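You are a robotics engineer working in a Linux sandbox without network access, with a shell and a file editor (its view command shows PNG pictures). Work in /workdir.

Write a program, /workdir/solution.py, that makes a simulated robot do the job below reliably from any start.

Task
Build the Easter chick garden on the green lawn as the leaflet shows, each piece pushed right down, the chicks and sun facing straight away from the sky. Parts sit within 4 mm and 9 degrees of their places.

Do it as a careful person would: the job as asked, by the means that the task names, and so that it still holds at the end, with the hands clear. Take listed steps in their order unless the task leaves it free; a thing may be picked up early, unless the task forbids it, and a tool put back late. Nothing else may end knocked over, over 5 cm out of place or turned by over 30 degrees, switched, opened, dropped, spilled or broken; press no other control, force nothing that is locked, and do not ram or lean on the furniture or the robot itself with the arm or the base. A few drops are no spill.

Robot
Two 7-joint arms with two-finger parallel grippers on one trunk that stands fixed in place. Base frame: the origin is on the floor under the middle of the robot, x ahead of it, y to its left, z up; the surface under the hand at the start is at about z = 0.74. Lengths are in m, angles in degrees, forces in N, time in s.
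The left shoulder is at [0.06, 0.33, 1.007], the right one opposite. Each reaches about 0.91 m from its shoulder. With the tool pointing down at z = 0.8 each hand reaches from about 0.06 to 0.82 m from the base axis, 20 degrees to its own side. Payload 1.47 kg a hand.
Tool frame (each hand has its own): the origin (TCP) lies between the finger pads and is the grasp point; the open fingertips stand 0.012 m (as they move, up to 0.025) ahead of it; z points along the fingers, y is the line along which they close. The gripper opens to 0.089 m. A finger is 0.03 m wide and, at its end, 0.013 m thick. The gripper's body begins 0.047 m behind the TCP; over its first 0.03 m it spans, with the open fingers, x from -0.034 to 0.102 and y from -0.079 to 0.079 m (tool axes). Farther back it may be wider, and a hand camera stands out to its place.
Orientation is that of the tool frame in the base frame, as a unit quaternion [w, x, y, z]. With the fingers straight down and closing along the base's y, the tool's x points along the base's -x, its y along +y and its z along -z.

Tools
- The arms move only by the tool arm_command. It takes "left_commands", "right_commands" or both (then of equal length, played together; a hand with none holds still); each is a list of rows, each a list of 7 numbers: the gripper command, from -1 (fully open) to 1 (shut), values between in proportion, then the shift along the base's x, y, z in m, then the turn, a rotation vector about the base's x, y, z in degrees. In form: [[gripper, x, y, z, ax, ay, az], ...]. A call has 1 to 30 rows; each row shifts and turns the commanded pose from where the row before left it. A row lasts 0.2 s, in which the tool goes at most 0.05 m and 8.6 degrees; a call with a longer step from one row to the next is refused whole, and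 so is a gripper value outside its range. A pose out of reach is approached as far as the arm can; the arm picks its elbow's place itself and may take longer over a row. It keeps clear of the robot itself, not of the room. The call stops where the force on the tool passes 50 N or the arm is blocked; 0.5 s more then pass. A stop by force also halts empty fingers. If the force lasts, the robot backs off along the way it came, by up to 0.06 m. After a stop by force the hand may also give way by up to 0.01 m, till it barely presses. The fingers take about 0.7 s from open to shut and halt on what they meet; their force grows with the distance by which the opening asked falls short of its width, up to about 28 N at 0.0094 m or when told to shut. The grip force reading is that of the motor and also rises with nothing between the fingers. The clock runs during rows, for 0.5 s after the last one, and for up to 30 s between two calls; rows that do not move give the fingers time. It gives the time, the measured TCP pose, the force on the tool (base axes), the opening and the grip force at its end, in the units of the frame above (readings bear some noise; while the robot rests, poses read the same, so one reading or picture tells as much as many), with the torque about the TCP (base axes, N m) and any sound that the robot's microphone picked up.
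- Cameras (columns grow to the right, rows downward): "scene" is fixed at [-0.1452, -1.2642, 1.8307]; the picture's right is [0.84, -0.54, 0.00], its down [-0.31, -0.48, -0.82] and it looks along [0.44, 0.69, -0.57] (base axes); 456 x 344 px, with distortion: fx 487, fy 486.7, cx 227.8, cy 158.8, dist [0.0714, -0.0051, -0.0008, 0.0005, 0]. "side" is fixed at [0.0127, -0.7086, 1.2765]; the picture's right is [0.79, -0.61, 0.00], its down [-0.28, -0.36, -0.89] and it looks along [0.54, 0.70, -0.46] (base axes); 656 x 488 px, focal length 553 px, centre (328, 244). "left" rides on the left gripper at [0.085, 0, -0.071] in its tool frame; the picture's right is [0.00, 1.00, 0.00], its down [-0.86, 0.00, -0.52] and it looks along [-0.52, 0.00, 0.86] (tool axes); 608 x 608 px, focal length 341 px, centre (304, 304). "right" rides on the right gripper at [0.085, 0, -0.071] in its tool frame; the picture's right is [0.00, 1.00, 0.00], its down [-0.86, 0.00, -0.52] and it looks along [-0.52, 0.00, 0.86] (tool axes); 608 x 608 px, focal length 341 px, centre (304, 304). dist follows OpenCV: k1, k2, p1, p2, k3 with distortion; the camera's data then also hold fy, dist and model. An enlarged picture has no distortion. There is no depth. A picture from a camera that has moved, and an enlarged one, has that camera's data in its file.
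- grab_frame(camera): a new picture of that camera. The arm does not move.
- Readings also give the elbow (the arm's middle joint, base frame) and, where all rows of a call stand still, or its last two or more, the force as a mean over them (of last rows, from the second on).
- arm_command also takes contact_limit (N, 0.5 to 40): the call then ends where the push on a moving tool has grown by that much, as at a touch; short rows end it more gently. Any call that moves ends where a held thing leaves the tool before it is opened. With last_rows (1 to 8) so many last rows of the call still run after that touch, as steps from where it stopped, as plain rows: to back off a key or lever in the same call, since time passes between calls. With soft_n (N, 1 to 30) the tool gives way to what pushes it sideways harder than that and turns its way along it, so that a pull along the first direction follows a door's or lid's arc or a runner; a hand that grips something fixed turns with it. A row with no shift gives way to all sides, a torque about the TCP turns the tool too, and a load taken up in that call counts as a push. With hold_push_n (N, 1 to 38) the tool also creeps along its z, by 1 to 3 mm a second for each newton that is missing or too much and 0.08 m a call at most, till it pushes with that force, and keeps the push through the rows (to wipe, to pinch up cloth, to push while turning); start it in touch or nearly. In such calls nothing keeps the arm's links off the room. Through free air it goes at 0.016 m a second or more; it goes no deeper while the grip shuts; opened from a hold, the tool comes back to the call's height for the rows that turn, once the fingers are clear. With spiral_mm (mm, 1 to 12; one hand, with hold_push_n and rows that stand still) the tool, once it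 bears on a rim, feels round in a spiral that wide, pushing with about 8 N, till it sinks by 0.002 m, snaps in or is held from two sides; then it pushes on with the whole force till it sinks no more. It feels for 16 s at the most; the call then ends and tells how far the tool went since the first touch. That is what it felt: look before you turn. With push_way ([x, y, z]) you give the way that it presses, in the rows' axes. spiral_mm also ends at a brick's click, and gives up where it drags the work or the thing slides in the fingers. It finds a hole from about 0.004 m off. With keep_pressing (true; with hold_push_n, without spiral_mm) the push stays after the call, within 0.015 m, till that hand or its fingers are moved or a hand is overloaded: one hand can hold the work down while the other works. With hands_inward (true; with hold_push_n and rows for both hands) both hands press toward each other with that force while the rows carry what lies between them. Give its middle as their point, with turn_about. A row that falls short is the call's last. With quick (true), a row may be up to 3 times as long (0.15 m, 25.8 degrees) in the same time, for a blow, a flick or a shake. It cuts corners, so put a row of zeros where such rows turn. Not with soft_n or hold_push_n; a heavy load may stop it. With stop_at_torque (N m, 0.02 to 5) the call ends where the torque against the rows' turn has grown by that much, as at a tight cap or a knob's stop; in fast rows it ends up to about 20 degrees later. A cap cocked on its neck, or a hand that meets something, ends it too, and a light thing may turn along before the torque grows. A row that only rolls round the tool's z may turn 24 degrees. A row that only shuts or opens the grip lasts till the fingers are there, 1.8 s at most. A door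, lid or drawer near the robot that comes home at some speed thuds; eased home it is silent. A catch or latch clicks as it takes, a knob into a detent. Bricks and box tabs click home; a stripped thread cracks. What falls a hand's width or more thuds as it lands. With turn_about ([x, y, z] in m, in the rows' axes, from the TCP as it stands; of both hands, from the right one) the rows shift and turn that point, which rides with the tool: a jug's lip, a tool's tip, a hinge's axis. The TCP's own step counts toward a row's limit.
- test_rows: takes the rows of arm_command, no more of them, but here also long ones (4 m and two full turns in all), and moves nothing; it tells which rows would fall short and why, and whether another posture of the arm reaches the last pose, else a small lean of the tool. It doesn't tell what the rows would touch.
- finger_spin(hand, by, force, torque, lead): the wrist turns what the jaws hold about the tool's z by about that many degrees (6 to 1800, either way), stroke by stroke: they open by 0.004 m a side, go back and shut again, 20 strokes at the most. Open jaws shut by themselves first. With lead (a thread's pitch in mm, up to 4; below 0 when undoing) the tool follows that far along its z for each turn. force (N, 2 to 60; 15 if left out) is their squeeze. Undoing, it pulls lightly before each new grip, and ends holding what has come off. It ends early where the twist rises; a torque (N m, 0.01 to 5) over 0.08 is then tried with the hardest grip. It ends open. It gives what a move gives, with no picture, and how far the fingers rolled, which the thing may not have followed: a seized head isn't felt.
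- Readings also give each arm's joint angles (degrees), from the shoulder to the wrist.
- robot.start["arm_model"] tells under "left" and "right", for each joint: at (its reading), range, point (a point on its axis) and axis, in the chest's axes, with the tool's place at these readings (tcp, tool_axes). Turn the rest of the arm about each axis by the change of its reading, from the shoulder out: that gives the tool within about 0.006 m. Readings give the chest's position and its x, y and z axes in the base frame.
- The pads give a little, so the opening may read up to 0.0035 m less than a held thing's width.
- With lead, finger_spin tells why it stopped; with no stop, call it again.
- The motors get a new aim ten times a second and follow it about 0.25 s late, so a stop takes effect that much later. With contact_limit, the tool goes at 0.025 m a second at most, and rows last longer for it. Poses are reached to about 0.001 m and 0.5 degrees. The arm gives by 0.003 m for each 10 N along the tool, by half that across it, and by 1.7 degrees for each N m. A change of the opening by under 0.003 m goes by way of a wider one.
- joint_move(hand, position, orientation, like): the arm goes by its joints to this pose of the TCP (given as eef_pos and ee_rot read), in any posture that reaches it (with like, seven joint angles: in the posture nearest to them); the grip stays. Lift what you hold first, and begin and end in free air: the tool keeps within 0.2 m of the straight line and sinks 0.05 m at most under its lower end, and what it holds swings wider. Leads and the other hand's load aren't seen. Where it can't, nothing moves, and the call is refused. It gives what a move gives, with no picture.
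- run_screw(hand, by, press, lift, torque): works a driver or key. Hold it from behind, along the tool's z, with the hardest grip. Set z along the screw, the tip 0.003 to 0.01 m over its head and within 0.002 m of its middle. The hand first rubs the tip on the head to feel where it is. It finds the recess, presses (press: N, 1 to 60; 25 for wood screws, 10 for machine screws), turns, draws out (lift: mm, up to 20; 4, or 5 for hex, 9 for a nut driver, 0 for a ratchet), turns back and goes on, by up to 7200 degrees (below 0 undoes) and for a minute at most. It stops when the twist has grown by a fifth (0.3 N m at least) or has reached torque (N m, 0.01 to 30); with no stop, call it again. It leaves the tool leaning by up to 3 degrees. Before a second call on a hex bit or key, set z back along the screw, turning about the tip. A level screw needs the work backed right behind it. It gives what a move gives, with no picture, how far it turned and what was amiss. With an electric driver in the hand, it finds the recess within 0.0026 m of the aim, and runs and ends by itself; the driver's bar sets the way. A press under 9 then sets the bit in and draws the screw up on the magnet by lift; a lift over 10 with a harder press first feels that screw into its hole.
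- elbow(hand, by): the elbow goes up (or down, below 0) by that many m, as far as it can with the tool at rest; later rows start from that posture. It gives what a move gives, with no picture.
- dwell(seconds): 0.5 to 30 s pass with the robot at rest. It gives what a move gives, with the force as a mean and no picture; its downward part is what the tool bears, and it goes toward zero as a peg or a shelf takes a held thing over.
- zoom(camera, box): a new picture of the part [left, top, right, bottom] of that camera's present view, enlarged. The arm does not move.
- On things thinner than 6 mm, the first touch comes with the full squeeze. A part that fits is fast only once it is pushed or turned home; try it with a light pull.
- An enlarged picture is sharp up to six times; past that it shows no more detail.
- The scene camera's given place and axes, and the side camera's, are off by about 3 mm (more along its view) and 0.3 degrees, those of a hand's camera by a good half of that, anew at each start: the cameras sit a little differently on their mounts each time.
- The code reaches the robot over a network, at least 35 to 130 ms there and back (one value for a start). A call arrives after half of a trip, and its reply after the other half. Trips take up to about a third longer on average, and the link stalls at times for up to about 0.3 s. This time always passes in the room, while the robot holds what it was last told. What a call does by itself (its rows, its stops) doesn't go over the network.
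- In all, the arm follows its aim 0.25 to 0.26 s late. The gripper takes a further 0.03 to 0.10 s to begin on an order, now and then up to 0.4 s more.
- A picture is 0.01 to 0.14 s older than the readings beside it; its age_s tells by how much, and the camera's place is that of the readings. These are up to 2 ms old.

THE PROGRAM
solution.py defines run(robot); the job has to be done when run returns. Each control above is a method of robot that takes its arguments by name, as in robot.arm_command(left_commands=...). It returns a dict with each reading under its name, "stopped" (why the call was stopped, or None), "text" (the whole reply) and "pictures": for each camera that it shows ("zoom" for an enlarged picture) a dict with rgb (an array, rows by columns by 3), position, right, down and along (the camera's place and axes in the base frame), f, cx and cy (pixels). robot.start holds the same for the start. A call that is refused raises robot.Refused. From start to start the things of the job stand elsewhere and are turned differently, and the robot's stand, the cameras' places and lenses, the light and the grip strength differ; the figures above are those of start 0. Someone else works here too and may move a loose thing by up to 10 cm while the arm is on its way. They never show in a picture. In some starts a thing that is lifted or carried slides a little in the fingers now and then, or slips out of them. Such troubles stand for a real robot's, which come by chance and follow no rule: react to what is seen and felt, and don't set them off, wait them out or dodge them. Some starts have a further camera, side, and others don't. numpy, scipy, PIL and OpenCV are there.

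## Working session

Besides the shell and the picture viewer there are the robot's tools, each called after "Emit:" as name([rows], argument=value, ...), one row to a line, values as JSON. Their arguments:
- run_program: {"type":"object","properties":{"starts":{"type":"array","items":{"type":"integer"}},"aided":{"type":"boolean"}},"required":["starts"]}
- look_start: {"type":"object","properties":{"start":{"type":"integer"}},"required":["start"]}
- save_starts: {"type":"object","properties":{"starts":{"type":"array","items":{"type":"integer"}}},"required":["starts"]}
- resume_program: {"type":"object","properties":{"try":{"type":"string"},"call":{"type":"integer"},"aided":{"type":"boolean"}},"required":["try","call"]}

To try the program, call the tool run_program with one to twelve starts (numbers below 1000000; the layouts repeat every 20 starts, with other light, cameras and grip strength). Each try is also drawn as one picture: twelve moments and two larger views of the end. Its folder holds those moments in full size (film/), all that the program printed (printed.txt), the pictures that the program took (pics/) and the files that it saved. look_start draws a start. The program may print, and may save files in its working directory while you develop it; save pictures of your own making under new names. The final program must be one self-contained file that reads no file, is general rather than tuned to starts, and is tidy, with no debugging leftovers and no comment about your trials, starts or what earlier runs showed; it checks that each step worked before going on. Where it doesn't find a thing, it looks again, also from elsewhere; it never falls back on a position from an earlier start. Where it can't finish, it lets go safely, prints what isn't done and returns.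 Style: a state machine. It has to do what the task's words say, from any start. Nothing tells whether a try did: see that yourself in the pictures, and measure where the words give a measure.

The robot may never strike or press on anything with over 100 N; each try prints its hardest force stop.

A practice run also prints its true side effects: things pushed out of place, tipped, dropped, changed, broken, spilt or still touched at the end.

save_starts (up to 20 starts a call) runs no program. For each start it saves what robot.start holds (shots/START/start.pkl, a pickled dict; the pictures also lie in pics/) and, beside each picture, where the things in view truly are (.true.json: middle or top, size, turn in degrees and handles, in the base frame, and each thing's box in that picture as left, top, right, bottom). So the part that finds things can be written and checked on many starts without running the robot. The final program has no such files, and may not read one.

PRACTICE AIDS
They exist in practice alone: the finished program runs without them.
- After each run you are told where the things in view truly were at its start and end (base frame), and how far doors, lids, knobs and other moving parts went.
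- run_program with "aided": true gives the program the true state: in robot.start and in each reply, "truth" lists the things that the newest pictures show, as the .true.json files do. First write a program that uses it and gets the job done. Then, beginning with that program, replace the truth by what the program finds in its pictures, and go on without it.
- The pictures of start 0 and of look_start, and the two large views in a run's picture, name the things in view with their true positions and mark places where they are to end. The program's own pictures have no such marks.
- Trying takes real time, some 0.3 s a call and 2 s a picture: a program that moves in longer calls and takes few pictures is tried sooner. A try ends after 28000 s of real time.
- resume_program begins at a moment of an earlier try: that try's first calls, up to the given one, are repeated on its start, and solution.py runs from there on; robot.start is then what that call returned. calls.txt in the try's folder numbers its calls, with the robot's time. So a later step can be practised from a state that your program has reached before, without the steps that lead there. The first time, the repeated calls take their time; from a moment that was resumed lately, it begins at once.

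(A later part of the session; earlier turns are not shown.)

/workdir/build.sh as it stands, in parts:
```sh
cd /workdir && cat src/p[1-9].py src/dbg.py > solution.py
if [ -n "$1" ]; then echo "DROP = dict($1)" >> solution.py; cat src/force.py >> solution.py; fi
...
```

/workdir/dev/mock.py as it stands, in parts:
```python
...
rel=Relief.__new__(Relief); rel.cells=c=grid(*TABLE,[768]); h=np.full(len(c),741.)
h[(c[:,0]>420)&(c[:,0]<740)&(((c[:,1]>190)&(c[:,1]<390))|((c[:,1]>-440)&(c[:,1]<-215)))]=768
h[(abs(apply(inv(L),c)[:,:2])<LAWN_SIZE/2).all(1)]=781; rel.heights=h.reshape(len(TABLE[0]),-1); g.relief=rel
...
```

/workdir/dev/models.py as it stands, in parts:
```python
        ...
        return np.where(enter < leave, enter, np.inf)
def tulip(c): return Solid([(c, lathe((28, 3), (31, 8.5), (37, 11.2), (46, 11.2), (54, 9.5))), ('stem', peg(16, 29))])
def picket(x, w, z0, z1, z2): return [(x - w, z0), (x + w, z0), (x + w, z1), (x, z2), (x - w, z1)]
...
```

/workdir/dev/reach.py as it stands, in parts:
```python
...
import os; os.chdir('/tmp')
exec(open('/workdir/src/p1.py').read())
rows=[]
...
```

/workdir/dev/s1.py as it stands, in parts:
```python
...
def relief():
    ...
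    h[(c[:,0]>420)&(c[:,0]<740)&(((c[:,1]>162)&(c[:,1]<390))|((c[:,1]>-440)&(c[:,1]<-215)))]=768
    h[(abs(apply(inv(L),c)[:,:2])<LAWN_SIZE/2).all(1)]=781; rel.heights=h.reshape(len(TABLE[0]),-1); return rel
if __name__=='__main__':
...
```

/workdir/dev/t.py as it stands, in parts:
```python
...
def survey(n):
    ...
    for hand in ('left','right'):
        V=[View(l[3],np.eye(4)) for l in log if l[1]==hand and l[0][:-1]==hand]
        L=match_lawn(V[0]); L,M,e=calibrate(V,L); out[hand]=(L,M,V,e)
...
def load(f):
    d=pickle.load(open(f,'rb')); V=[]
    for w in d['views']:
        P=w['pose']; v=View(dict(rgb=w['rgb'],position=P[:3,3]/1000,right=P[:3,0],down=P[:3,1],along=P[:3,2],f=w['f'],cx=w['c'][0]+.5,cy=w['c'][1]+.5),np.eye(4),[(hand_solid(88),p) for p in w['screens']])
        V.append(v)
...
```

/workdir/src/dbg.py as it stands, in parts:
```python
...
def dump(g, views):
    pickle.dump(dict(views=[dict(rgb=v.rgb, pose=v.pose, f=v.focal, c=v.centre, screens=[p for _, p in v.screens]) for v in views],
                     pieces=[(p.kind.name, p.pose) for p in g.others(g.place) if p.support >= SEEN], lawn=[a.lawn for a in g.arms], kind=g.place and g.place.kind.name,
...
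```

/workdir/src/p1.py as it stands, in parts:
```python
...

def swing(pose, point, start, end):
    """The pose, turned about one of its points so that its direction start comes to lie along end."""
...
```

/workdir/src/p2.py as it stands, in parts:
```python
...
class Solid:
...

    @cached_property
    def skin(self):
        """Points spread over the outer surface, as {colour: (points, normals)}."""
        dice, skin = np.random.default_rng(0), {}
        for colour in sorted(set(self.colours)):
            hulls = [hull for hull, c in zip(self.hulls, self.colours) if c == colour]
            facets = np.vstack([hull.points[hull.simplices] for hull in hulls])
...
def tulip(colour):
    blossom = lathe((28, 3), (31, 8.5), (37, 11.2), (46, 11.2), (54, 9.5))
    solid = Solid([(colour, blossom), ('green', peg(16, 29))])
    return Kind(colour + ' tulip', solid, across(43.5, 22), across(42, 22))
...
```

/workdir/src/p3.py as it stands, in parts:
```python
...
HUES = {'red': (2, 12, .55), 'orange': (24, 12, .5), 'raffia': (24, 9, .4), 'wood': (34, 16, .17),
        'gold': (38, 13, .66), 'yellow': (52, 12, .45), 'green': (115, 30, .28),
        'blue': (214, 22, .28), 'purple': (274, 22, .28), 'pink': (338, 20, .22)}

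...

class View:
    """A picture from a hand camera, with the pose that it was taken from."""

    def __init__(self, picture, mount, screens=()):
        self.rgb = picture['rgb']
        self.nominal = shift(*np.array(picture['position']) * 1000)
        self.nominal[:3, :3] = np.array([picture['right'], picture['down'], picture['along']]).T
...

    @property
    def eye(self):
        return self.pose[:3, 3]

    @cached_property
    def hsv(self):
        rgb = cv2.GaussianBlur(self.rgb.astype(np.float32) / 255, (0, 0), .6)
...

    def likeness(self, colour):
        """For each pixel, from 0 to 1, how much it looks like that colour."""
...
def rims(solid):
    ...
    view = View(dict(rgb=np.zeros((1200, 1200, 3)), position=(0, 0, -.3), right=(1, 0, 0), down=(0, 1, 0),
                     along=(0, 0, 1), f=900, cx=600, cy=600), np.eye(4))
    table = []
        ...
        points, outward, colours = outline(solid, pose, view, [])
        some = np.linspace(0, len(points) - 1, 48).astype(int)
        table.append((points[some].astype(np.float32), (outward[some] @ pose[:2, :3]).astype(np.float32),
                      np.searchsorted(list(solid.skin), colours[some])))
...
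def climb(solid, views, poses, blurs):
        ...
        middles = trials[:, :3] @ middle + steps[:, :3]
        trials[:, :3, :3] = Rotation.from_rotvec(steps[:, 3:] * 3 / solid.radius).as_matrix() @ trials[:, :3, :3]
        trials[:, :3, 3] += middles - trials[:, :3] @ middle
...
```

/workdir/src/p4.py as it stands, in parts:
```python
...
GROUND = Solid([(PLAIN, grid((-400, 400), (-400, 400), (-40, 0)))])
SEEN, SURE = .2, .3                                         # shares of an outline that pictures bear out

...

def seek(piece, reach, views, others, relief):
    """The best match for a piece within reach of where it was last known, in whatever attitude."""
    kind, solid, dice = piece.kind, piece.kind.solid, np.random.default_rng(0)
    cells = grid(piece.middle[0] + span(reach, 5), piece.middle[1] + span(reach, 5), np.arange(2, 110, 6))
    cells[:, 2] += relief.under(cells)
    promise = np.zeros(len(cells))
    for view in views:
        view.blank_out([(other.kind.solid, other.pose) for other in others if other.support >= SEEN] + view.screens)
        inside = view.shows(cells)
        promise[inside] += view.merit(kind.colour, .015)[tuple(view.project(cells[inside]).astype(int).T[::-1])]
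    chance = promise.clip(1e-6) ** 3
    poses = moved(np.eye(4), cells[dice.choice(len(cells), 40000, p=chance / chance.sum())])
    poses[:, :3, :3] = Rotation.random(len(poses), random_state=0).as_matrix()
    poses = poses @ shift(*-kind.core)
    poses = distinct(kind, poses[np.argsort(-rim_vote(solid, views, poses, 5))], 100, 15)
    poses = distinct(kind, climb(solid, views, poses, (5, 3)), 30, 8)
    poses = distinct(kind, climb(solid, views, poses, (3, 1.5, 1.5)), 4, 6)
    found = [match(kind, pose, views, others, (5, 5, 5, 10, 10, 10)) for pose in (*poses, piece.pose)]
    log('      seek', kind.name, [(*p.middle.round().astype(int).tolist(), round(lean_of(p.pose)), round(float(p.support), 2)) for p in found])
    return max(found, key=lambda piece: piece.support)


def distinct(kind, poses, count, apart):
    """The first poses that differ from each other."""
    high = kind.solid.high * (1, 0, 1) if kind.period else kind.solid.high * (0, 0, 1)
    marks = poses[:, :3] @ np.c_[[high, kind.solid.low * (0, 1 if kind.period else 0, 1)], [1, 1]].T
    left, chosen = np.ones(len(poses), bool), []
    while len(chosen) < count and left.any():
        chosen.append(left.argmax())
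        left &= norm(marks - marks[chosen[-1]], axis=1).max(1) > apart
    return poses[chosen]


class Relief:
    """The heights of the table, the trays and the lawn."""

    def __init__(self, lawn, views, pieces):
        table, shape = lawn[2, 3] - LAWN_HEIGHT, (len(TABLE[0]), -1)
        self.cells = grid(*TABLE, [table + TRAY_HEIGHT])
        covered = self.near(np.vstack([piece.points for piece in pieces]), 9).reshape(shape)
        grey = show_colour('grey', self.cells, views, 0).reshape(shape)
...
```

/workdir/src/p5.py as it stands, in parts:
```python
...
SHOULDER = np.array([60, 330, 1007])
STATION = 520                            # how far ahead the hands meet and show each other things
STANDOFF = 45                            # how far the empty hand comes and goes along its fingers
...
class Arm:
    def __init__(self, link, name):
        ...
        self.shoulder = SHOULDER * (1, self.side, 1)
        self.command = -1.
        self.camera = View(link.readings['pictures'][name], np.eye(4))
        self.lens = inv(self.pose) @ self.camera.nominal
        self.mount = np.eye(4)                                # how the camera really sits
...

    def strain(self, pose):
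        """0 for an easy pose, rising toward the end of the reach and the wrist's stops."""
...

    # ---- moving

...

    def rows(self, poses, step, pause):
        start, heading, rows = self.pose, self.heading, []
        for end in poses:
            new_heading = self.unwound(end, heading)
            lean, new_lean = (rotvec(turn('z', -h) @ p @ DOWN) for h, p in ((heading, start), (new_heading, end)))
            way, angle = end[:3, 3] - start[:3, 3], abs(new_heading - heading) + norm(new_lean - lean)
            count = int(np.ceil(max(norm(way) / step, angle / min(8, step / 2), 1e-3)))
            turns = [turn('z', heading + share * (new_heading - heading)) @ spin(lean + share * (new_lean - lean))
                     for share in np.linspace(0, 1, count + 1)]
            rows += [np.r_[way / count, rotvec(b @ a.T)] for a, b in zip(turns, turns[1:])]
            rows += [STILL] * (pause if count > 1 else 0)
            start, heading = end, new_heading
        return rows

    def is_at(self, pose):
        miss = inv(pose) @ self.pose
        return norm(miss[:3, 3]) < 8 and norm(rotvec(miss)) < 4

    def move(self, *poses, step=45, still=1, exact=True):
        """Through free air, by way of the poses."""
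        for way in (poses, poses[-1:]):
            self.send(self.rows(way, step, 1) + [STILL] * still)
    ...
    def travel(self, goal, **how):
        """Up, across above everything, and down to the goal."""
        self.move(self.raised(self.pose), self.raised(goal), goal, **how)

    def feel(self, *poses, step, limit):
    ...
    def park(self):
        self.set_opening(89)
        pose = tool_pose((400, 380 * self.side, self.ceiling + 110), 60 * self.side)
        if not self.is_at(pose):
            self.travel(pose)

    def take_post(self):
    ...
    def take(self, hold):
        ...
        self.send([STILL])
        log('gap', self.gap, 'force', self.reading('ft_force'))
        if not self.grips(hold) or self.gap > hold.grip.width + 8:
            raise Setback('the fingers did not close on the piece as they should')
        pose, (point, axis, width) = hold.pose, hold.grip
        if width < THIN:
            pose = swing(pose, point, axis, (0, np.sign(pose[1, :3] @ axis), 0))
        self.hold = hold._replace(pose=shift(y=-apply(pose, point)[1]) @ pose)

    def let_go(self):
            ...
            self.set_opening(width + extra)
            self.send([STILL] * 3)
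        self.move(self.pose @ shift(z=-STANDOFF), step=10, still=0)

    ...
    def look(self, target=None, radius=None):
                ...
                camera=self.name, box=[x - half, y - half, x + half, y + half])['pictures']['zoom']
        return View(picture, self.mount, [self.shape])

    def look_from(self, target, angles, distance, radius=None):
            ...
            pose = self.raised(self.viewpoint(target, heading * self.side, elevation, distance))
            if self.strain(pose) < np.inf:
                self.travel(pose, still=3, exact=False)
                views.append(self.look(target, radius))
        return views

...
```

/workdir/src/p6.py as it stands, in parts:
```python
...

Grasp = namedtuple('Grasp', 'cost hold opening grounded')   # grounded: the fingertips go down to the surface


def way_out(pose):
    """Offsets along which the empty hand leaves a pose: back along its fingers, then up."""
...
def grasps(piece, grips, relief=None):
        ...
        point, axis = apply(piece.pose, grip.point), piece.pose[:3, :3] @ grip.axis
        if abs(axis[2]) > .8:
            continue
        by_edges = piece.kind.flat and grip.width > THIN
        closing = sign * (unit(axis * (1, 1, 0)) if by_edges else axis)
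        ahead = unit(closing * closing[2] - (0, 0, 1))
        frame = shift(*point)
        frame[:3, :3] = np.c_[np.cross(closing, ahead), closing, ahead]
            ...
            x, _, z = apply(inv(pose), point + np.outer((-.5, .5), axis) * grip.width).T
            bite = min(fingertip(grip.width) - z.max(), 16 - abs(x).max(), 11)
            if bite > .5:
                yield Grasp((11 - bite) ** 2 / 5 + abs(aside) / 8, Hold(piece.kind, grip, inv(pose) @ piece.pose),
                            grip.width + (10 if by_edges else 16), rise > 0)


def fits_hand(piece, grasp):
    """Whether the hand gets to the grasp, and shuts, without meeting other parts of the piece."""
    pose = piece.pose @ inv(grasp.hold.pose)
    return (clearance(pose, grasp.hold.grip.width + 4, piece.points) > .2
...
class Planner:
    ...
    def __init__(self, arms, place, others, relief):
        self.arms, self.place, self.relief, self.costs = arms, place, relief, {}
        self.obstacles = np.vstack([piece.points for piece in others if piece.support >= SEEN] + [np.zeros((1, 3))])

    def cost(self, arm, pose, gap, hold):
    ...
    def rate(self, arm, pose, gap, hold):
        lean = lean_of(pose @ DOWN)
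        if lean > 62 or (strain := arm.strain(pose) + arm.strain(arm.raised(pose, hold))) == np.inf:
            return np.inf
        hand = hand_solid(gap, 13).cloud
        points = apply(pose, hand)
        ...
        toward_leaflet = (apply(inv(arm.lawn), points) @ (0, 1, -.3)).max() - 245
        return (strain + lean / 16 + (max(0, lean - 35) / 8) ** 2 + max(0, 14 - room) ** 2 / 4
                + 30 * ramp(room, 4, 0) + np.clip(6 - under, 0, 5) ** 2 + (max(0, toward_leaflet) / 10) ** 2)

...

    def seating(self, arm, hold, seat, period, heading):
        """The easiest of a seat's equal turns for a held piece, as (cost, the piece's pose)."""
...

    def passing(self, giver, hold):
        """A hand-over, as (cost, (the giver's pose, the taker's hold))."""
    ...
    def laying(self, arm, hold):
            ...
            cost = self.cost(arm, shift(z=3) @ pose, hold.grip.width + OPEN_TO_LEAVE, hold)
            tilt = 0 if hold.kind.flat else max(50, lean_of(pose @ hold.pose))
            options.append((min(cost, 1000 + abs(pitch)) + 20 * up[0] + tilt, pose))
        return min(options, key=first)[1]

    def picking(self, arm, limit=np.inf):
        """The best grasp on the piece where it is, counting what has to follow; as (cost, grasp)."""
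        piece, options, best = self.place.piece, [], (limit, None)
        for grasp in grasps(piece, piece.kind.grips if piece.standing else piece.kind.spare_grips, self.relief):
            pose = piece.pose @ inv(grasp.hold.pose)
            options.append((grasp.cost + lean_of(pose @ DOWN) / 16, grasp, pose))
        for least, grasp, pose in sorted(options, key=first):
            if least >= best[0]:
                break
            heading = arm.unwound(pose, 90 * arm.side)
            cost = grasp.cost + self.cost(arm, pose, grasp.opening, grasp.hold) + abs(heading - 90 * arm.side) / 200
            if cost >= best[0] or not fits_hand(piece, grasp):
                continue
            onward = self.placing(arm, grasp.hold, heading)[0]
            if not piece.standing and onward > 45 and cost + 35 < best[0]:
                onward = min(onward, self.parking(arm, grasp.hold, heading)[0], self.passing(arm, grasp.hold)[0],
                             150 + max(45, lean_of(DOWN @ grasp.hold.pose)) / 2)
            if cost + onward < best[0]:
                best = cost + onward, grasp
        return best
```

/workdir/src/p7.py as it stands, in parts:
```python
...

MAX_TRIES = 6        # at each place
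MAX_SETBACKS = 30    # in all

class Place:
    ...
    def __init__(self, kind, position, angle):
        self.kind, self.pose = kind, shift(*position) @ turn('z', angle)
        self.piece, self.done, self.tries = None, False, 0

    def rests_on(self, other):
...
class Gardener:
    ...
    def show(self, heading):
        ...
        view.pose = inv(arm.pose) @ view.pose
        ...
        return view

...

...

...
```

```bash
cd /workdir && ls runs/015_start40/pics | head -5; ls runs/013_start34/pics | head -3; python - <<'EOF'
s=open('src/p3.py').read()
old=s[s.index("    @cached_property\n    def hsv"):s.index("    def likeness")]
s=s.replace(old,'''    @cached_property
    def hsv(self):
        rgb = cv2.GaussianBlur((self.rgb / self.cast / 255).astype(np.float32), (0, 0), .6)
        return cv2.split(cv2.cvtColor(rgb, cv2.COLOR_RGB2HSV))

''')
s=s.replace('''class View:
    """A picture''','''def colour_cast(rgb):
    """The tint of what should be grey in a picture of much of the room."""
    rgb = cv2.GaussianBlur(rgb.astype(np.float32), (0, 0), .6)
    grey = rgb[(rgb.min(2) > .7 * rgb.max(2)) & (rgb.max(2) > 75)]
    return np.median(grey / grey.mean(1, keepdims=True), axis=0) if len(grey) > 1000 else 1


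class View:
    """A picture''')
s=s.replace('''    def __init__(self, picture, mount, screens=()):
        self.rgb = picture['rgb']
''','''    def __init__(self, picture, mount=np.eye(4), cast=1, screens=()):
        self.rgb, self.cast = picture['rgb'], cast
''')
s=s.replace("cx=600, cy=600), np.eye(4))","cx=600, cy=600))")
s=s.replace("""'green': (115, 30, .28),
        'blue'""","""'green': (115, 30, .28), 'stem': (127, 12, .28),
        'blue'""")
s=s.replace('''        some = np.linspace(0, len(points) - 1, 48).astype(int)
''','''        if len(points) < 12:
            points, outward, colours = np.zeros((1, 3)), np.zeros((1, 2)), solid.colours
        some = np.linspace(0, len(points) - 1, 48).astype(int)
''')
open('src/p3.py','w').write(s)
s=open('src/p2.py').read()
s=s.replace("('green', peg(16, 29))","('stem', peg(16, 29))")
open('src/p2.py','w').write(s)
s=open('src/p5.py').read()
s=s.replace('''        self.camera = View(link.readings['pictures'][name], np.eye(4))
''','''        self.camera = View(link.readings['pictures'][name])
        self.cast = colour_cast(self.camera.rgb)
''').replace("return View(picture, self.mount, [self.shape])","return View(picture, self.mount, self.cast, [self.shape])")
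open('src/p5.py','w').write(s)
s=open('src/dbg.py').read()
s=s.replace("f=v.focal, c=v.centre,","f=v.focal, c=v.centre, cast=v.cast,")
open('src/dbg.py','w').write(s)
s=open('dev/t.py').read()
s=s.replace("np.eye(4),[(hand_solid(88),p) for p in w['screens']])","np.eye(4),w['cast'] if 'cast' in w else cast,[(hand_solid(88),p) for p in w['screens']])")
s=s.replace("d=pickle.load(open(f,'rb')); V=[]","""d=pickle.load(open(f,'rb')); V=[]; import os
    if 'cast' not in d['views'][0]:
        cs=[colour_cast(cv2.imread(sorted(glob.glob(os.path.dirname(f)+f'/pics/*_{h}.png'))[0])[...,::-1]) for h in ('left','right')]
        def off(c):
            h,s,v=cv2.split(cv2.cvtColor((np.vstack([w['rgb'][::3,::3] for w in d['views']])/c/255).astype(np.float32),cv2.COLOR_RGB2HSV)); m=(abs(h-110)<25)&(s>.35)
            return abs(np.median(h[m])-109) if m.any() else 0
        cast=min(cs,key=off)""")
s=s.replace("V=[View(l[3],np.eye(4)) for l in log if l[1]==hand and l[0][:-1]==hand]","V=[l[3] for l in log if l[1]==hand and l[0][:-1]==hand]; V=[View(p,np.eye(4),colour_cast(V[4]['rgb'])) for p in V]")
open('dev/t.py','w').write(s)
EOF
cd dev; python s1.py ../runs/015_start40/dump_{0192.3,0295.9,1028.5,0924.0}.pkl ../runs/015_start41/dump_{1988.8,2280.1,0336.1,0424.9}.pkl
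```

```text
000_left.json
000_left.png
000_right.json
000_right.png
000_scene.json
000_left.json
000_left.png
000_right.json
runs/015_start40/dump_0192.3.pkl nest 4 5.0s sup 0.53 lean 142 true (139, array([-0., -1., -1.])) hover -9.0 [(33, 0.48), (45, 0.45), (142, 0.53), (7, 0.44), (59, 0.28)]
runs/015_start40/dump_0295.9.pkl nest 3 3.6s sup 0.78 lean 48 true (44, array([-1., -1., -0.])) hover -1.7 [(48, 0.78), (129, 0.68), (22, 0.59), (87, 0.46), (70, 0.1)]
runs/015_start40/dump_1028.5.pkl red tulip 4 5.0s sup 0.94 lean 81 true (81, array([ 0.,  0., -1.])) hover 0.5 [(81, 0.94), (33, 0.51), (50, 0.51), (17, 0.47), (77, 0.0)]
runs/015_start40/dump_0924.0.pkl red tulip 4 4.6s sup 0.93 lean 81 true (81, array([-1.,  0.,  0.])) hover -0.6 [(81, 0.93), (75, 0.83), (70, 0.81), (9, 0.62), (80, 0.22)]
runs/015_start41/dump_1988.8.pkl fence panel 4 13.4s sup 0.79 lean 45 true (46, array([0., 0., 1.])) hover -22.2 [(45, 0.79), (45, 0.79), (134, 0.72), (45, 0.63), (45, 0.79)]
runs/015_start41/dump_2280.1.pkl fence panel 4 10.1s sup 0.81 lean 39 true (39, array([ 0.,  0., -0.])) hover -0.4 [(141, 0.59), (142, 0.55), (141, 0.72), (39, 0.81), (84, 0.18)]
runs/015_start41/dump_0336.1.pkl sun 1 3.9s sup 0.00 lean 73 true (0, array([427., 570.,  29.])) hover 28.2 [(73, 0.0), (131, 0.0), (32, 0.0), (108, 0.0), (77, 0.0)]
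runs/015_start41/dump_0424.9.pkl sun 2 3.3s sup 0.84 lean 1 true (0, array([1., 1., 0.])) hover -14.4 [(1, 0.84), (1, 0.84), (30, 0.56), (23, 0.53), (81, 0.04)]
```

```bash
cd /workdir && python - <<'EOF'
def edit(path, *pairs):
    s=open(path).read()
    for old,new in pairs:
        if isinstance(old,tuple): old=s[s.index(old[0]):s.index(old[1])]
        assert s.count(old)==1,(path,old,s.count(old))
        s=s.replace(old,new)
    open(path,'w').write(s)
open('dev/ed.py','w').write('''def edit(path, *pairs):
    s=open(path).read()
    for old,new in pairs:
        if isinstance(old,tuple):
            i=s.index(old[0]); old=s[i:s.index(old[1],i) if old[1] else None]
        assert s.count(old)==1,(path,old,s.count(old))
        s=s.replace(old,new)
    open(path,'w').write(s)
''')
exec(open('dev/ed.py').read())

edit('src/p4.py',
('''SEEN, SURE = .2, .3 ''','''LAWN = Solid([(PLAIN, grid((-.5, .5), (-.5, .5), (-1, 0)) * (*LAWN_SIZE, LAWN_HEIGHT))])
SEEN, SURE = .2, .3 '''),
(("def seek(","class Relief"),'''def seek(piece, reach, views, others, relief):
    """The best match for a piece within reach of where it was last known, in whatever attitude."""
    kind = piece.kind
    cells = grid(piece.middle[0] + span(reach, 5), piece.middle[1] + span(reach, 5), np.arange(2, 110, 6))
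    cells[:, 2] += relief.under(cells)
    for view in views:
        view.blank_out([(other.kind.solid, other.pose) for other in others if other.support >= SEEN] + view.screens)
        view.screens.append((LAWN, relief.lawn))
    found = [match(kind, pose, views, others, (5, 5, 5, 10, 10, 10))
             for pose in (piece.pose, *likely_poses(kind, cells, views))]
    log('      seek', kind.name, [(*p.middle.round().astype(int).tolist(), round(lean_of(p.pose)), round(float(p.support), 2)) for p in found])
    return max(found, key=lambda piece: piece.support)


def likely_poses(kind, cells, views):
    """The few poses that suit the views best, of all that have the piece's core near one of the cells."""
    solid, promise = kind.solid, np.zeros(len(cells))
    for view in views:
        inside = view.shows(cells)
        promise[inside] += view.merit(kind.colour, .015)[tuple(view.project(cells[inside]).astype(int).T[::-1])]
    chance = promise.clip(1e-6) ** 3
    poses = moved(np.eye(4), np.random.default_rng(0).choice(cells, 40000, p=chance / chance.sum()))
    poses[:, :3, :3] = Rotation.random(len(poses), random_state=0).as_matrix()
    poses = poses @ shift(*-kind.core)
    poses = distinct(kind, poses[np.argsort(-rim_vote(solid, views, poses, 5))], 100, 15)
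    poses = distinct(kind, climb(solid, views, poses, (5, 3)), 25, 8)
    upended = poses[:10] @ shift(*kind.core) @ turn('x', 180) @ shift(*-kind.core)
    poses = distinct(kind, climb(solid, views, np.r_[poses, upended], (3, 1.5, 1.5)), 35, 6)
    return np.r_[poses[:3], poses[poses[:, :3, 2] @ poses[0, :3, 2] < 0][:2]]


def distinct(kind, poses, count, apart):
    """The first poses that differ from each other."""
    high = kind.solid.high * (1, 0, 1) if kind.period else kind.solid.high * (0, 0, 1)
    marks = poses[:, :3] @ np.c_[[high, kind.solid.low * (0, 1 if kind.period else 0, 1)], [1, 1]].T
    left, chosen = np.ones(len(poses), bool), []
    while len(chosen) < count and left.any():
        chosen.append(left.argmax())
        left &= norm(marks - marks[chosen[-1]], axis=1).max(1) > apart
    return poses[chosen]


'''),
("        self.cells = grid(*TABLE, [table + TRAY_HEIGHT])","        self.lawn, self.cells = lawn, grid(*TABLE, [table + TRAY_HEIGHT])"))

edit('src/p5.py',
('''STATION = 520 ''','''EASY_REACH, REACH = 635, 642             # from the shoulder to the wrist, with the elbow still bent
STATION = 520 '''),
('''        self.command = -1.
''','''        self.command = -1.
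        self.posture = list(self.reading('joint angles'))
'''),
(("    def strain(self","    # ---- moving"),'''    def stretch(self, pose):
        to_shoulder = apply(inv(pose), self.shoulder) + (0, 0, 247)
        return np.hypot(to_shoulder[2], norm(to_shoulder[:2]) - 76)

    def strain(self, pose):
        """0 for an easy pose, rising toward the end of the reach and the wrist's stops."""
        stretch, lean = self.stretch(pose), lean_of(pose @ DOWN)
        near_stop = ramp(abs(wrap(self.winding(pose) + 5)), 25 + lean, 5) * (3 + lean / 5)
        return np.inf if stretch > EASY_REACH else 10 * ramp(stretch, EASY_REACH - 45, EASY_REACH) + near_stop

    def within_reach(self, pose):
        """The pose, drawn in on the level if it is too far out."""
        while (excess := self.stretch(pose) - REACH) > .5:
            pose = shift(*excess * unit(self.shoulder[:2] - apply(pose, (0, 0, -247))[:2])) @ pose
        return pose

    def raised(self, pose, hold=None):
        """The pose, lifted if need be till the hand and what it holds are above the ceiling."""
        hold = hold or self.hold
        corners = np.vstack([hand_corners(30)] + ([apply(hold.pose, hold.kind.solid.corners)] if hold else []))
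        return self.within_reach(shift(z=max(0, self.ceiling - apply(pose, corners)[:, 2].min())) @ pose)

'''),
(("    def rows(self","    def is_at"),'''    def rows(self, poses, step, pause):
        """Rows that lead through the poses, turning the way that the wrist allows."""
        start, heading, rows = self.pose, self.heading, []
        for end in poses:
            new_heading = self.unwound(end, heading)
            lean, new_lean = (rotvec(turn('z', -h) @ p @ DOWN) for h, p in ((heading, start), (new_heading, end)))
            way, angle = end[:3, 3] - start[:3, 3], abs(new_heading - heading) + norm(new_lean - lean)
            count = int(np.ceil(max(norm(way) / step, angle / min(8, step / 2), 1e-3)))
            path = [start] + [
                self.within_reach(shift(*start[:3, 3] + share * way) @ turn('z', heading + share * (new_heading - heading))
                                  @ spin(lean + share * (new_lean - lean)) @ DOWN)
                for share in np.linspace(0, 1, count + 1)[1:]]
            for a, b in zip(path, path[1:]):
                row = np.r_[b[:3, 3] - a[:3, 3], rotvec(b @ inv(a))]
                parts = int(norm(row[:3]) / 49) + 1
                rows += [row / parts] * parts
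            rows += [STILL] * (pause if count > 1 else 0)
            start, heading = path[-1], new_heading
        return rows

'''),
('''        self.move(self.raised(self.pose), self.raised(goal), goal, **how)
''','''        if abs(self.reading('joint angles')[0]) > (160 if self.hold else 120):
            self.untwist()
        self.move(self.raised(self.pose), self.raised(goal), goal, **how)

    def untwist(self):
        """Goes by the joints to the resting place, back in the posture that the arm started in."""
        self.move(shift(z=70) @ self.raised(self.pose), exact=False)
        pose = shift(z=60) @ self.raised(self.rest)
        log('untwist', self.name, self.reading('joint angles'))
        with suppress(self.link.robot.Refused):
            self.link.readings = self.link.robot.joint_move(
                hand=self.name, position=(pose[:3, 3] / 1000).tolist(), like=self.posture,
                orientation=np.roll(Rotation.from_matrix(pose[:3, :3]).as_quat(), 1).tolist())
        log('untwisted', self.reading('joint angles'), self.link.readings['stopped'])
'''),
('''        pose = tool_pose((400, 380 * self.side, self.ceiling + 110), 60 * self.side)
        if not self.is_at(pose):
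            self.travel(pose)
''','''        if not self.is_at(self.rest):
            self.travel(self.rest)
'''),
('''    @property
    def heading(self):''','''    @property
    def rest(self):
        return tool_pose((400, 380 * self.side, self.ceiling + 110), 60 * self.side)

    @property
    def heading(self):'''),
('''        pose, (point, axis, width) = hold.pose, hold.grip
        if width < THIN:
            pose = swing(pose, point, axis, (0, np.sign(pose[1, :3] @ axis), 0))
        self.hold = hold._replace(pose=shift(y=-apply(pose, point)[1]) @ pose)
''','''        pose, (point, axis, width) = hold.pose, hold.grip
        if width < THIN:
            pose = swing(pose, point, axis, (0, np.sign(pose[1, :3] @ axis), 0))
        self.hold = hold._replace(pose=shift(y=-apply(pose, point)[1]) @ pose)
'''),
('''        log('gap', self.gap, 'force', self.reading('ft_force'))
''','''        log('gap', self.gap, 'force', self.reading('ft_force'))
        if hold.kind.flat and hold.grip.width > THIN > self.gap:   # it has stood up between the pads
            hold = hold._replace(grip=hold.kind.grips[0]._replace(point=hold.grip.point))
'''),
('''            self.send([STILL] * 3)
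        self.move(self.pose @ shift(z=-STANDOFF), step=10, still=0)''','''            with suppress(Setback):
                self.send([STILL] * 3)
        self.move(self.pose @ shift(z=-STANDOFF), step=10, still=0, exact=False)'''),
('''            if self.strain(pose) < np.inf:
                self.travel(pose, still=3, exact=False)
                views.append(self.look(target, radius))
''','''            if self.strain(pose) == np.inf:
                pose = self.raised(self.viewpoint(target, heading * self.side, 85, distance))
            if self.strain(pose) < np.inf:
                self.travel(pose, still=3, exact=False)
                views.append(self.look(target, radius))
'''))

edit('src/p6.py',
('''
Grasp = namedtuple''','''SHALLOW = 6                              # a peg or tab that is in by this much keeps its piece standing

Grasp = namedtuple'''),
('''def way_out(pose):''','''def slant_cost(pose):
    """How unwelcome the lean of the tool at a pose is."""
    lean = lean_of(pose @ DOWN)
    return lean / 16 + (max(0, lean - 35) / 8) ** 2 if lean < 62 else np.inf


def way_out(pose):'''),
(("            bite = min(fingertip","def fits_hand"),'''            bite = min(fingertip(grip.width) - z.max(), 16 - abs(x).max(), 11)
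            scoops = by_edges and abs(axis[2]) > .35 and fingertip(grip.width) - z.min() > 4 and abs(x).max() < 16
            if bite > .5 or scoops:
                yield Grasp((11 - max(bite, -7)) ** 2 / 5 + abs(aside) / 8,
                            Hold(piece.kind, grip, inv(pose) @ piece.pose),
                            grip.width + (10 if by_edges else 16), rise > 0)


'''),
("        if abs(axis[2]) > .8:\n            continue\n        by_edges = piece.kind.flat and grip.width > THIN\n",
 "        by_edges = piece.kind.flat and grip.width > THIN\n        if abs(axis[2]) > .85:\n            continue\n"),
('''        self.obstacles = np.vstack([piece.points for piece in others if piece.support >= SEEN] + [np.zeros((1, 3))])
''','''        others = [piece for piece in others if piece.support >= SEEN]
        self.obstacles = np.vstack([piece.points for piece in others] + [np.zeros((1, 3))])
        self.fallen = cKDTree(np.vstack([piece.points[:, :2] for piece in others if not piece.standing] + [(0, 0)]))
'''),
(("        lean = lean_of(pose @ DOWN)\n        if lean > 62","        hand = hand_solid(gap, 13).cloud"),
'''        strain = slant_cost(pose) + arm.strain(pose)
        if strain == np.inf or (strain := strain + arm.strain(arm.raised(pose, hold))) == np.inf:
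            return np.inf
'''),
('''        return (strain + lean / 16 + (max(0, lean - 35) / 8) ** 2 + max(0, 14 - room) ** 2 / 4
                + 30 * ramp(room, 4, 0) + np.clip(6 - under, 0, 5) ** 2 + (max(0, toward_leaflet) / 10) ** 2)''',
'''        return (strain + max(0, 14 - room) ** 2 / 4 + 30 * ramp(room, 4, 0) + np.clip(6 - under, 0, 5) ** 2
                + (max(0, toward_leaflet) / 10) ** 2)'''),
(("    def seating(self","    def passing("),'''    def seating(self, arm, hold, seat, angles, heading, rise):
        """The easiest of a seat's turns for a held piece that stops short by rise, as (cost, the piece's pose)."""
        options = [(np.inf, None)]
        if self.fallen.query(apply(seat, hold.kind.solid.cloud)[:, :2], distance_upper_bound=2)[0].min() < 2:
            return options[0]
        for angle in angles:
            target = seat @ turn('z', angle)
            pose = shift(z=rise) @ target @ inv(hold.pose)
            cost = self.cost(arm, pose, hold.grip.width + OPEN_TO_LEAVE, hold)
            options.append((cost + (cost < np.inf and abs(arm.unwound(pose, heading) - heading) / 60), target))
        return min(options, key=first)

    def placing(self, arm, hold, heading):
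        return self.seating(arm, hold, arm.lawn @ self.place.pose, range(0, 360, hold.kind.period or 15), heading, 1)

    def parking(self, arm, hold, heading):
        """Back in its tray, turned as it may be, a piece can be taken afresh."""
        home, kind = self.place.piece.home, hold.kind
        if home is None:
            return np.inf, None
        cost, target = self.seating(arm, hold, upright(home, (0, 0, 0)), range(0, 360, 180 if kind.flat else 20),
                                    heading, kind.depth - SHALLOW)
        return cost + 45, target

'''),
('''            tilt = 0 if hold.kind.flat else max(50, lean_of(pose @ hold.pose))
''','''            askew = abs((pose @ hold.pose)[2, :3] @ hold.kind.grips[0].axis) if hold.kind.period else 0
            tilt = 0 if hold.kind.flat else max(50, lean_of(pose @ hold.pose)) + 30 * askew
'''),
(("    def picking(self",None),'''    def picking(self, arm, limit=np.inf):
        """The best grasp on the piece where it is, counting what has to follow; as (cost, grasp)."""
        piece, options, best, patience = self.place.piece, [], (limit, None), 80
        for grasp in grasps(piece, piece.kind.grips if piece.standing else piece.kind.spare_grips, self.relief):
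            pose = piece.pose @ inv(grasp.hold.pose)
            again = sum(is_near(pose, tried, 12, 12) for tried in self.place.failed_grasps)
            anew = 150 + max(45, lean_of(DOWN @ grasp.hold.pose)) / 2
            at_best = min(slant_cost(inv(grasp.hold.pose)), 35 if piece.kind.flat else anew)
            options.append((grasp.cost + 40 * again + slant_cost(pose) + at_best, at_best, anew, grasp, pose))
        for least, at_best, anew, grasp, pose in sorted(options, key=first):
            if least >= best[0] or not patience:
                break
            heading = arm.unwound(pose, 90 * arm.side)
            cost = (least - at_best - slant_cost(pose) + self.cost(arm, pose, grasp.opening, grasp.hold)
                    + abs(heading - 90 * arm.side) / 200)
            if cost + at_best >= best[0] or not fits_hand(piece, grasp):
                continue
            onward = self.placing(arm, grasp.hold, heading)[0]
            if not piece.standing and onward > 45 and cost + max(35, at_best) < best[0]:
                onward = min(onward, anew, self.parking(arm, grasp.hold, heading)[0], self.passing(arm, grasp.hold)[0])
                patience -= 1
            if cost + onward < best[0]:
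                best = cost + onward, grasp
        return best


'''))
edit('src/p1.py',('def swing(','''def is_near(pose, other, distance, angle):
    miss = inv(pose) @ other
    return norm(miss[:3, 3]) < distance and norm(rotvec(miss)) < angle


def swing('''))
edit('src/p5.py',('''        miss = inv(pose) @ self.pose
        return norm(miss[:3, 3]) < 8 and norm(rotvec(miss)) < 4''','''        return is_near(self.pose, pose, 8, 4)'''))

edit('src/p7.py',
("MAX_TRIES = 6        # at each place\n","MAX_TRIES = 8        # at each place\nMAX_SEARCHES = 2     # in vain, for each piece\n"),
('''        self.piece, self.done, self.tries = None, False, 0
''','''        self.piece, self.done, self.waiting = None, False, False
        self.tries, self.searches, self.failed_grasps = 0, 0, []
'''),
(("    def choose(self)","    def pick(self)"),'''    def choose(self):
        """Turns to a piece that has to be looked for, else to the next place in the leaflet's order."""
        left = [place for place in self.places if not place.done and place.searches < MAX_SEARCHES]
        lost = [place for place in left if place.piece.support < SEEN]
        ready = [place for place in left if place.tries < MAX_TRIES and not place.waiting
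                 and all(other.done for other in self.places if place.rests_on(other))]
        if not lost + ready:
            return self.review
        self.place = (lost + ready)[0]
        log('==', self.place.kind.name, self.place.pose[:3, 3], 'lost' if lost else '', self.place.tries)
        return self.find if lost else self.pick

    def find(self):
        """Looks for the piece round where it was last known, then all over the table."""
        piece, others = self.piece, self.others(self.place)
        self.place.searches += 1
        found = piece
        for everywhere in (False, True):
            if everywhere:
                self.arm.park()
                views = [view for arm in self.arms for view in arm.look_over(arm.lawn[:3, 3])]
                hint = seek(Piece(piece.kind, self.arm.lawn), 500, views, others, self.relief)
            else:
                self.turn_to(piece)
                spot = np.r_[piece.middle[:2], self.relief.under(piece.middle) + 20]
                hint = seek(piece, 120, self.arm.look_round(spot, 170), others, self.relief)
            if hint.support > SEEN / 2:
                self.turn_to(hint)
                views = self.arm.look_round(hint.middle, piece.kind.solid.radius + 35)
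                found = max(found, seek(hint, 30, views, others, self.relief), key=lambda piece: piece.support)
                save(piece.kind, found.pose, views)
                dump(self, views)
                log('found', found.middle, 'up', found.pose[:3, 2], 'front', -found.pose[:3, 1], found.support, truth(found))
            if found.support > .45:
                break
        if found.support < SURE:
            raise Setback(f'the {piece.kind.name} was not found')
        hover = (found.points[:, 2] - self.relief.under(found.points)).min()
        piece.pose = shift(z=-hover * (abs(hover) < 3 and not found.standing)) @ found.pose
        piece.support = found.support
        self.place.searches -= 1
        return self.choose

'''),
('''        self.place.tries += 1
        if lean_of(piece.pose) < 5:''','''        if lean_of(piece.pose) < 5:'''),
('''            piece.support = 0
            raise Setback(f'there is no room to grasp the {kind.name}')
''','''            log('no room')
            self.place.waiting = True
            return self.choose
        self.place.tries += 1
'''),
('''        self.helper.take_post()
        arm.set_opening(grasp.opening)
''','''        self.place.failed_grasps.append(goal)
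        self.helper.take_post()
        arm.set_opening(grasp.opening)
'''),
('''        piece.support, self.attempts, self.doubt = support, 0, not piece.standing
''','''        piece.support, self.attempts, self.doubt = support, 0, not piece.standing
        if piece.standing:
            self.place.failed_grasps.pop()
'''),
("        if self.attempts < 6 and min(options, key=first)[0] > 45:\n","        if self.attempts < 6 and min(options, key=first)[0] > (500 if self.piece.standing else 45):\n"),
(("        attitudes = [shift(z=GRASP_DEPTH)","        change = inv(guess) @ pose"),'''        if kind.flat and grip.width < THIN:
            attitudes = [shift(z=GRASP_DEPTH) @ turn('y', angle) @ shift(z=-GRASP_DEPTH) @ guess
                         for angle in span(45, min(4, 250 / norm(kind.solid.high)))]
            offsets = grid(span(21, 1.5), [0], span(21, 1.5))
            votes, which = best_vote(kind.solid, views, attitudes, offsets)
            starts, freedom = [moved(attitudes[which[votes.argmax()]], offsets)[votes.argmax()]], (5, .02, 5, .02, 10, .02)
        else:
            cells = apply(guess, kind.core) + grid(span(18, 3), span(6, 3), span(18, 3))
            starts = [climb(kind.solid, views, np.array([guess] * 8), (5, 3, 1.5))[0], *likely_poses(kind, cells, views)]
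            freedom = 5, 5, 5, 10, 10, 10 if kind.period else .1
        fits = [fit(kind.solid, start, views, [], freedom) for start in (guess, *starts)]
        log('   fits', [(round(float(s), 2), round(norm(rotvec(inv(guess) @ p)))) for p, s in fits])
        pose, support = max(fits, key=lambda f: f[1] + .05 * np.trace(guess[:3, :3].T @ f[0][:3, :3]))
'''),
('''        view.screens = [(arm.shape[0], np.eye(4))]
''','''        view.screens = [(arm.shape[0], np.eye(4))]
        view.blank_out([(hand_solid(round(arm.gap)), np.eye(4))] * 0)
'''),
('''        """Seats the piece in its tray again."""
        return self.choose if self.leave_in(self.plan) else self.carry
''','''        """Seats the piece in its tray again."""
        if not self.leave_in(self.plan):
            return self.carry
        self.piece.support = 0
        return self.choose
'''),
('''        if not self.place.done:
            self.examine(self.place)
        return self.choose
''','''        if not self.place.done:
            self.examine(self.place)
        for place in self.places:
            place.waiting = False
        return self.choose
'''))
edit('src/p7.py',("        view.blank_out([(hand_solid(round(arm.gap)), np.eye(4))] * 0)\n",""))
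edit('src/p3.py',("from_rotvec(steps[:, 3:] * 3 / solid.radius)","from_rotvec(steps[:, 3:] * 3 / solid.radius)"))
EOF
sed -i 's/; rel.heights=h.reshape(len(TABLE\[0\]),-1)/; rel.lawn=L; rel.heights=h.reshape(len(TABLE[0]),-1)/; s/c\[:,1\]>190/c[:,1]>162/' dev/mock.py dev/s1.py
sh build.sh && python dev/names.py; cd dev && python mock.py | cut -c1-190
```

```text
1792 solution.py
undefined set()
unused []
unused names {'DEBUG', '_', 'flat', 'spare_grips'}
nest          left  from [550. 212.] w 50 gc 0.5 gr 0 lean   0 pick    90 room 16.0 insert 2.5 place    90 lean   0 room 100.0 100.0 [0 0] cost 2.9 1.5s
egg           left  from [460. 212.] w 30 gc 0.0 gr 0 lean   0 pick    90 room 46.5 insert 10.8 place    90 lean   0 room  7.4 20.5 [0 0] cost 10.8 4.3s
sun           left  from [710. 225.] w 8 gc 0.0 gr 0 lean  45 pick    90 room 33.8 insert 4.4 place    90 lean  45 room 78.5 92.5 [0 0] cost 14.8 0.2s
sky           left  from [572. 367.] w 5 gc 0.0 gr 0 lean  35 pick   180 room 50.1 insert 4.6 place    90 lean  35 room 47.3 62.3 [0 0] cost 7.2 0.2s
red tulip     right from [ 636. -405.] w 22 gc 0.0 gr 0 lean  25 pick  -180 room 31.8 insert 1.6 place  -180 lean  25 room 16.7 16.4 [0 0] cost 3.6 2.7s
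purple tulip  right from [ 576. -405.] w 22 gc 0.0 gr 0 lean  15 pick  -180 room 25.2 insert 7.7 place  -180 lean  15 room  8.8 15.2 [0 0] cost 9.1 6.5s
pink tulip    right from [ 699. -402.] w 22 gc 0.0 gr 0 lean  25 pick  -210 room 39.0 insert 12.2 place  -210 lean  25 room  7.7 8.1 [ 0. 12.] cost 14.4 7.5s
purple tulip  right from [ 518. -405.] w 22 gc 0.0 gr 0 lean   0 pick   -90 room 18.2 insert 0.0 place   -90 lean   0 room 53.7 66.6 [0 0] cost 0.0 0.6s
red tulip     right from [ 456. -405.] w 22 gc 0.0 gr 0 lean   0 pick   -90 room 37.3 insert 0.0 place   -90 lean   0 room 37.0 37.0 [0 0] cost 0.0 0.6s
chick body    right from [ 570. -262.] w 46 gc 0.3 gr 0 lean   0 pick   -35 room 23.4 insert 0.6 place     0 lean   0 room 25.4 29.2 [0 0] cost 1.1 0.1s
chick body    right from [ 464. -264.] w 46 gc 0.3 gr 0 lean  25 pick  -160 room 19.9 insert 2.0 place  -180 lean  25 room 12.9 20.3 [0 0] cost 4.2 0.2s
chick body    right from [ 670. -262.] w 46 gc 0.3 gr 0 lean   0 pick  -170 room 18.3 insert 0.2 place  -180 lean   0 room 16.5 23.0 [0 0] cost 0.9 0.1s
chick head    right from [ 570. -340.] w 31 gc 0.0 gr 0 lean   0 pick  -150 room 57.7 insert 0.2 place  -165 lean   0 room 14.5 21.0 [0 0] cost 0.6 0.2s
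chick head    right from [ 470. -340.] w 31 gc 0.0 gr 0 lean   0 pick   -45 room 100.0 insert 0.5 place   -15 lean   0 room 14.4 21.1 [0 0] cost 0.7 0.2s
chick head    right from [ 670. -340.] w 31 gc 0.0 gr 0 lean   0 pick   -65 room 79.6 insert 0.8 place   -15 lean   0 room 14.4 21.1 [0 0] cost 1.0 0.2s
wicket        left  from [639. 215.] w 3 gc 0.0 gr 0 lean   0 pick   270 room 43.5 insert 6.0 place   270 lean   0 room  8.3 18.0 [0 0] cost 6.9 0.5s
fence panel   left  from [505. 276.] w 3 gc 0.0 gr 0 lean   0 pick   180 room 16.6 insert 2.0 place    90 lean   0 room 12.6 18.4 [0 0] cost 2.4 0.2s
fence panel   left  from [505. 321.] w 3 gc 0.0 gr 0 lean   0 pick   180 room 69.7 insert 2.0 place    90 lean   0 room 12.6 18.5 [0 0] cost 2.4 0.2s
fence panel   left  from [655. 276.] w 3 gc 0.0 gr 0 lean   0 pick   180 room 16.6 insert 0.0 place   180 lean   0 room 17.2 21.7 [0 0] cost 0.5 0.1s
fence panel   left  from [649. 321.] w 3 gc 0.0 gr 0 lean  25 pick   180 room 100.0 insert 1.6 place   180 lean  25 room 22.8 31.2 [0 0] cost 3.6 0.1s
```

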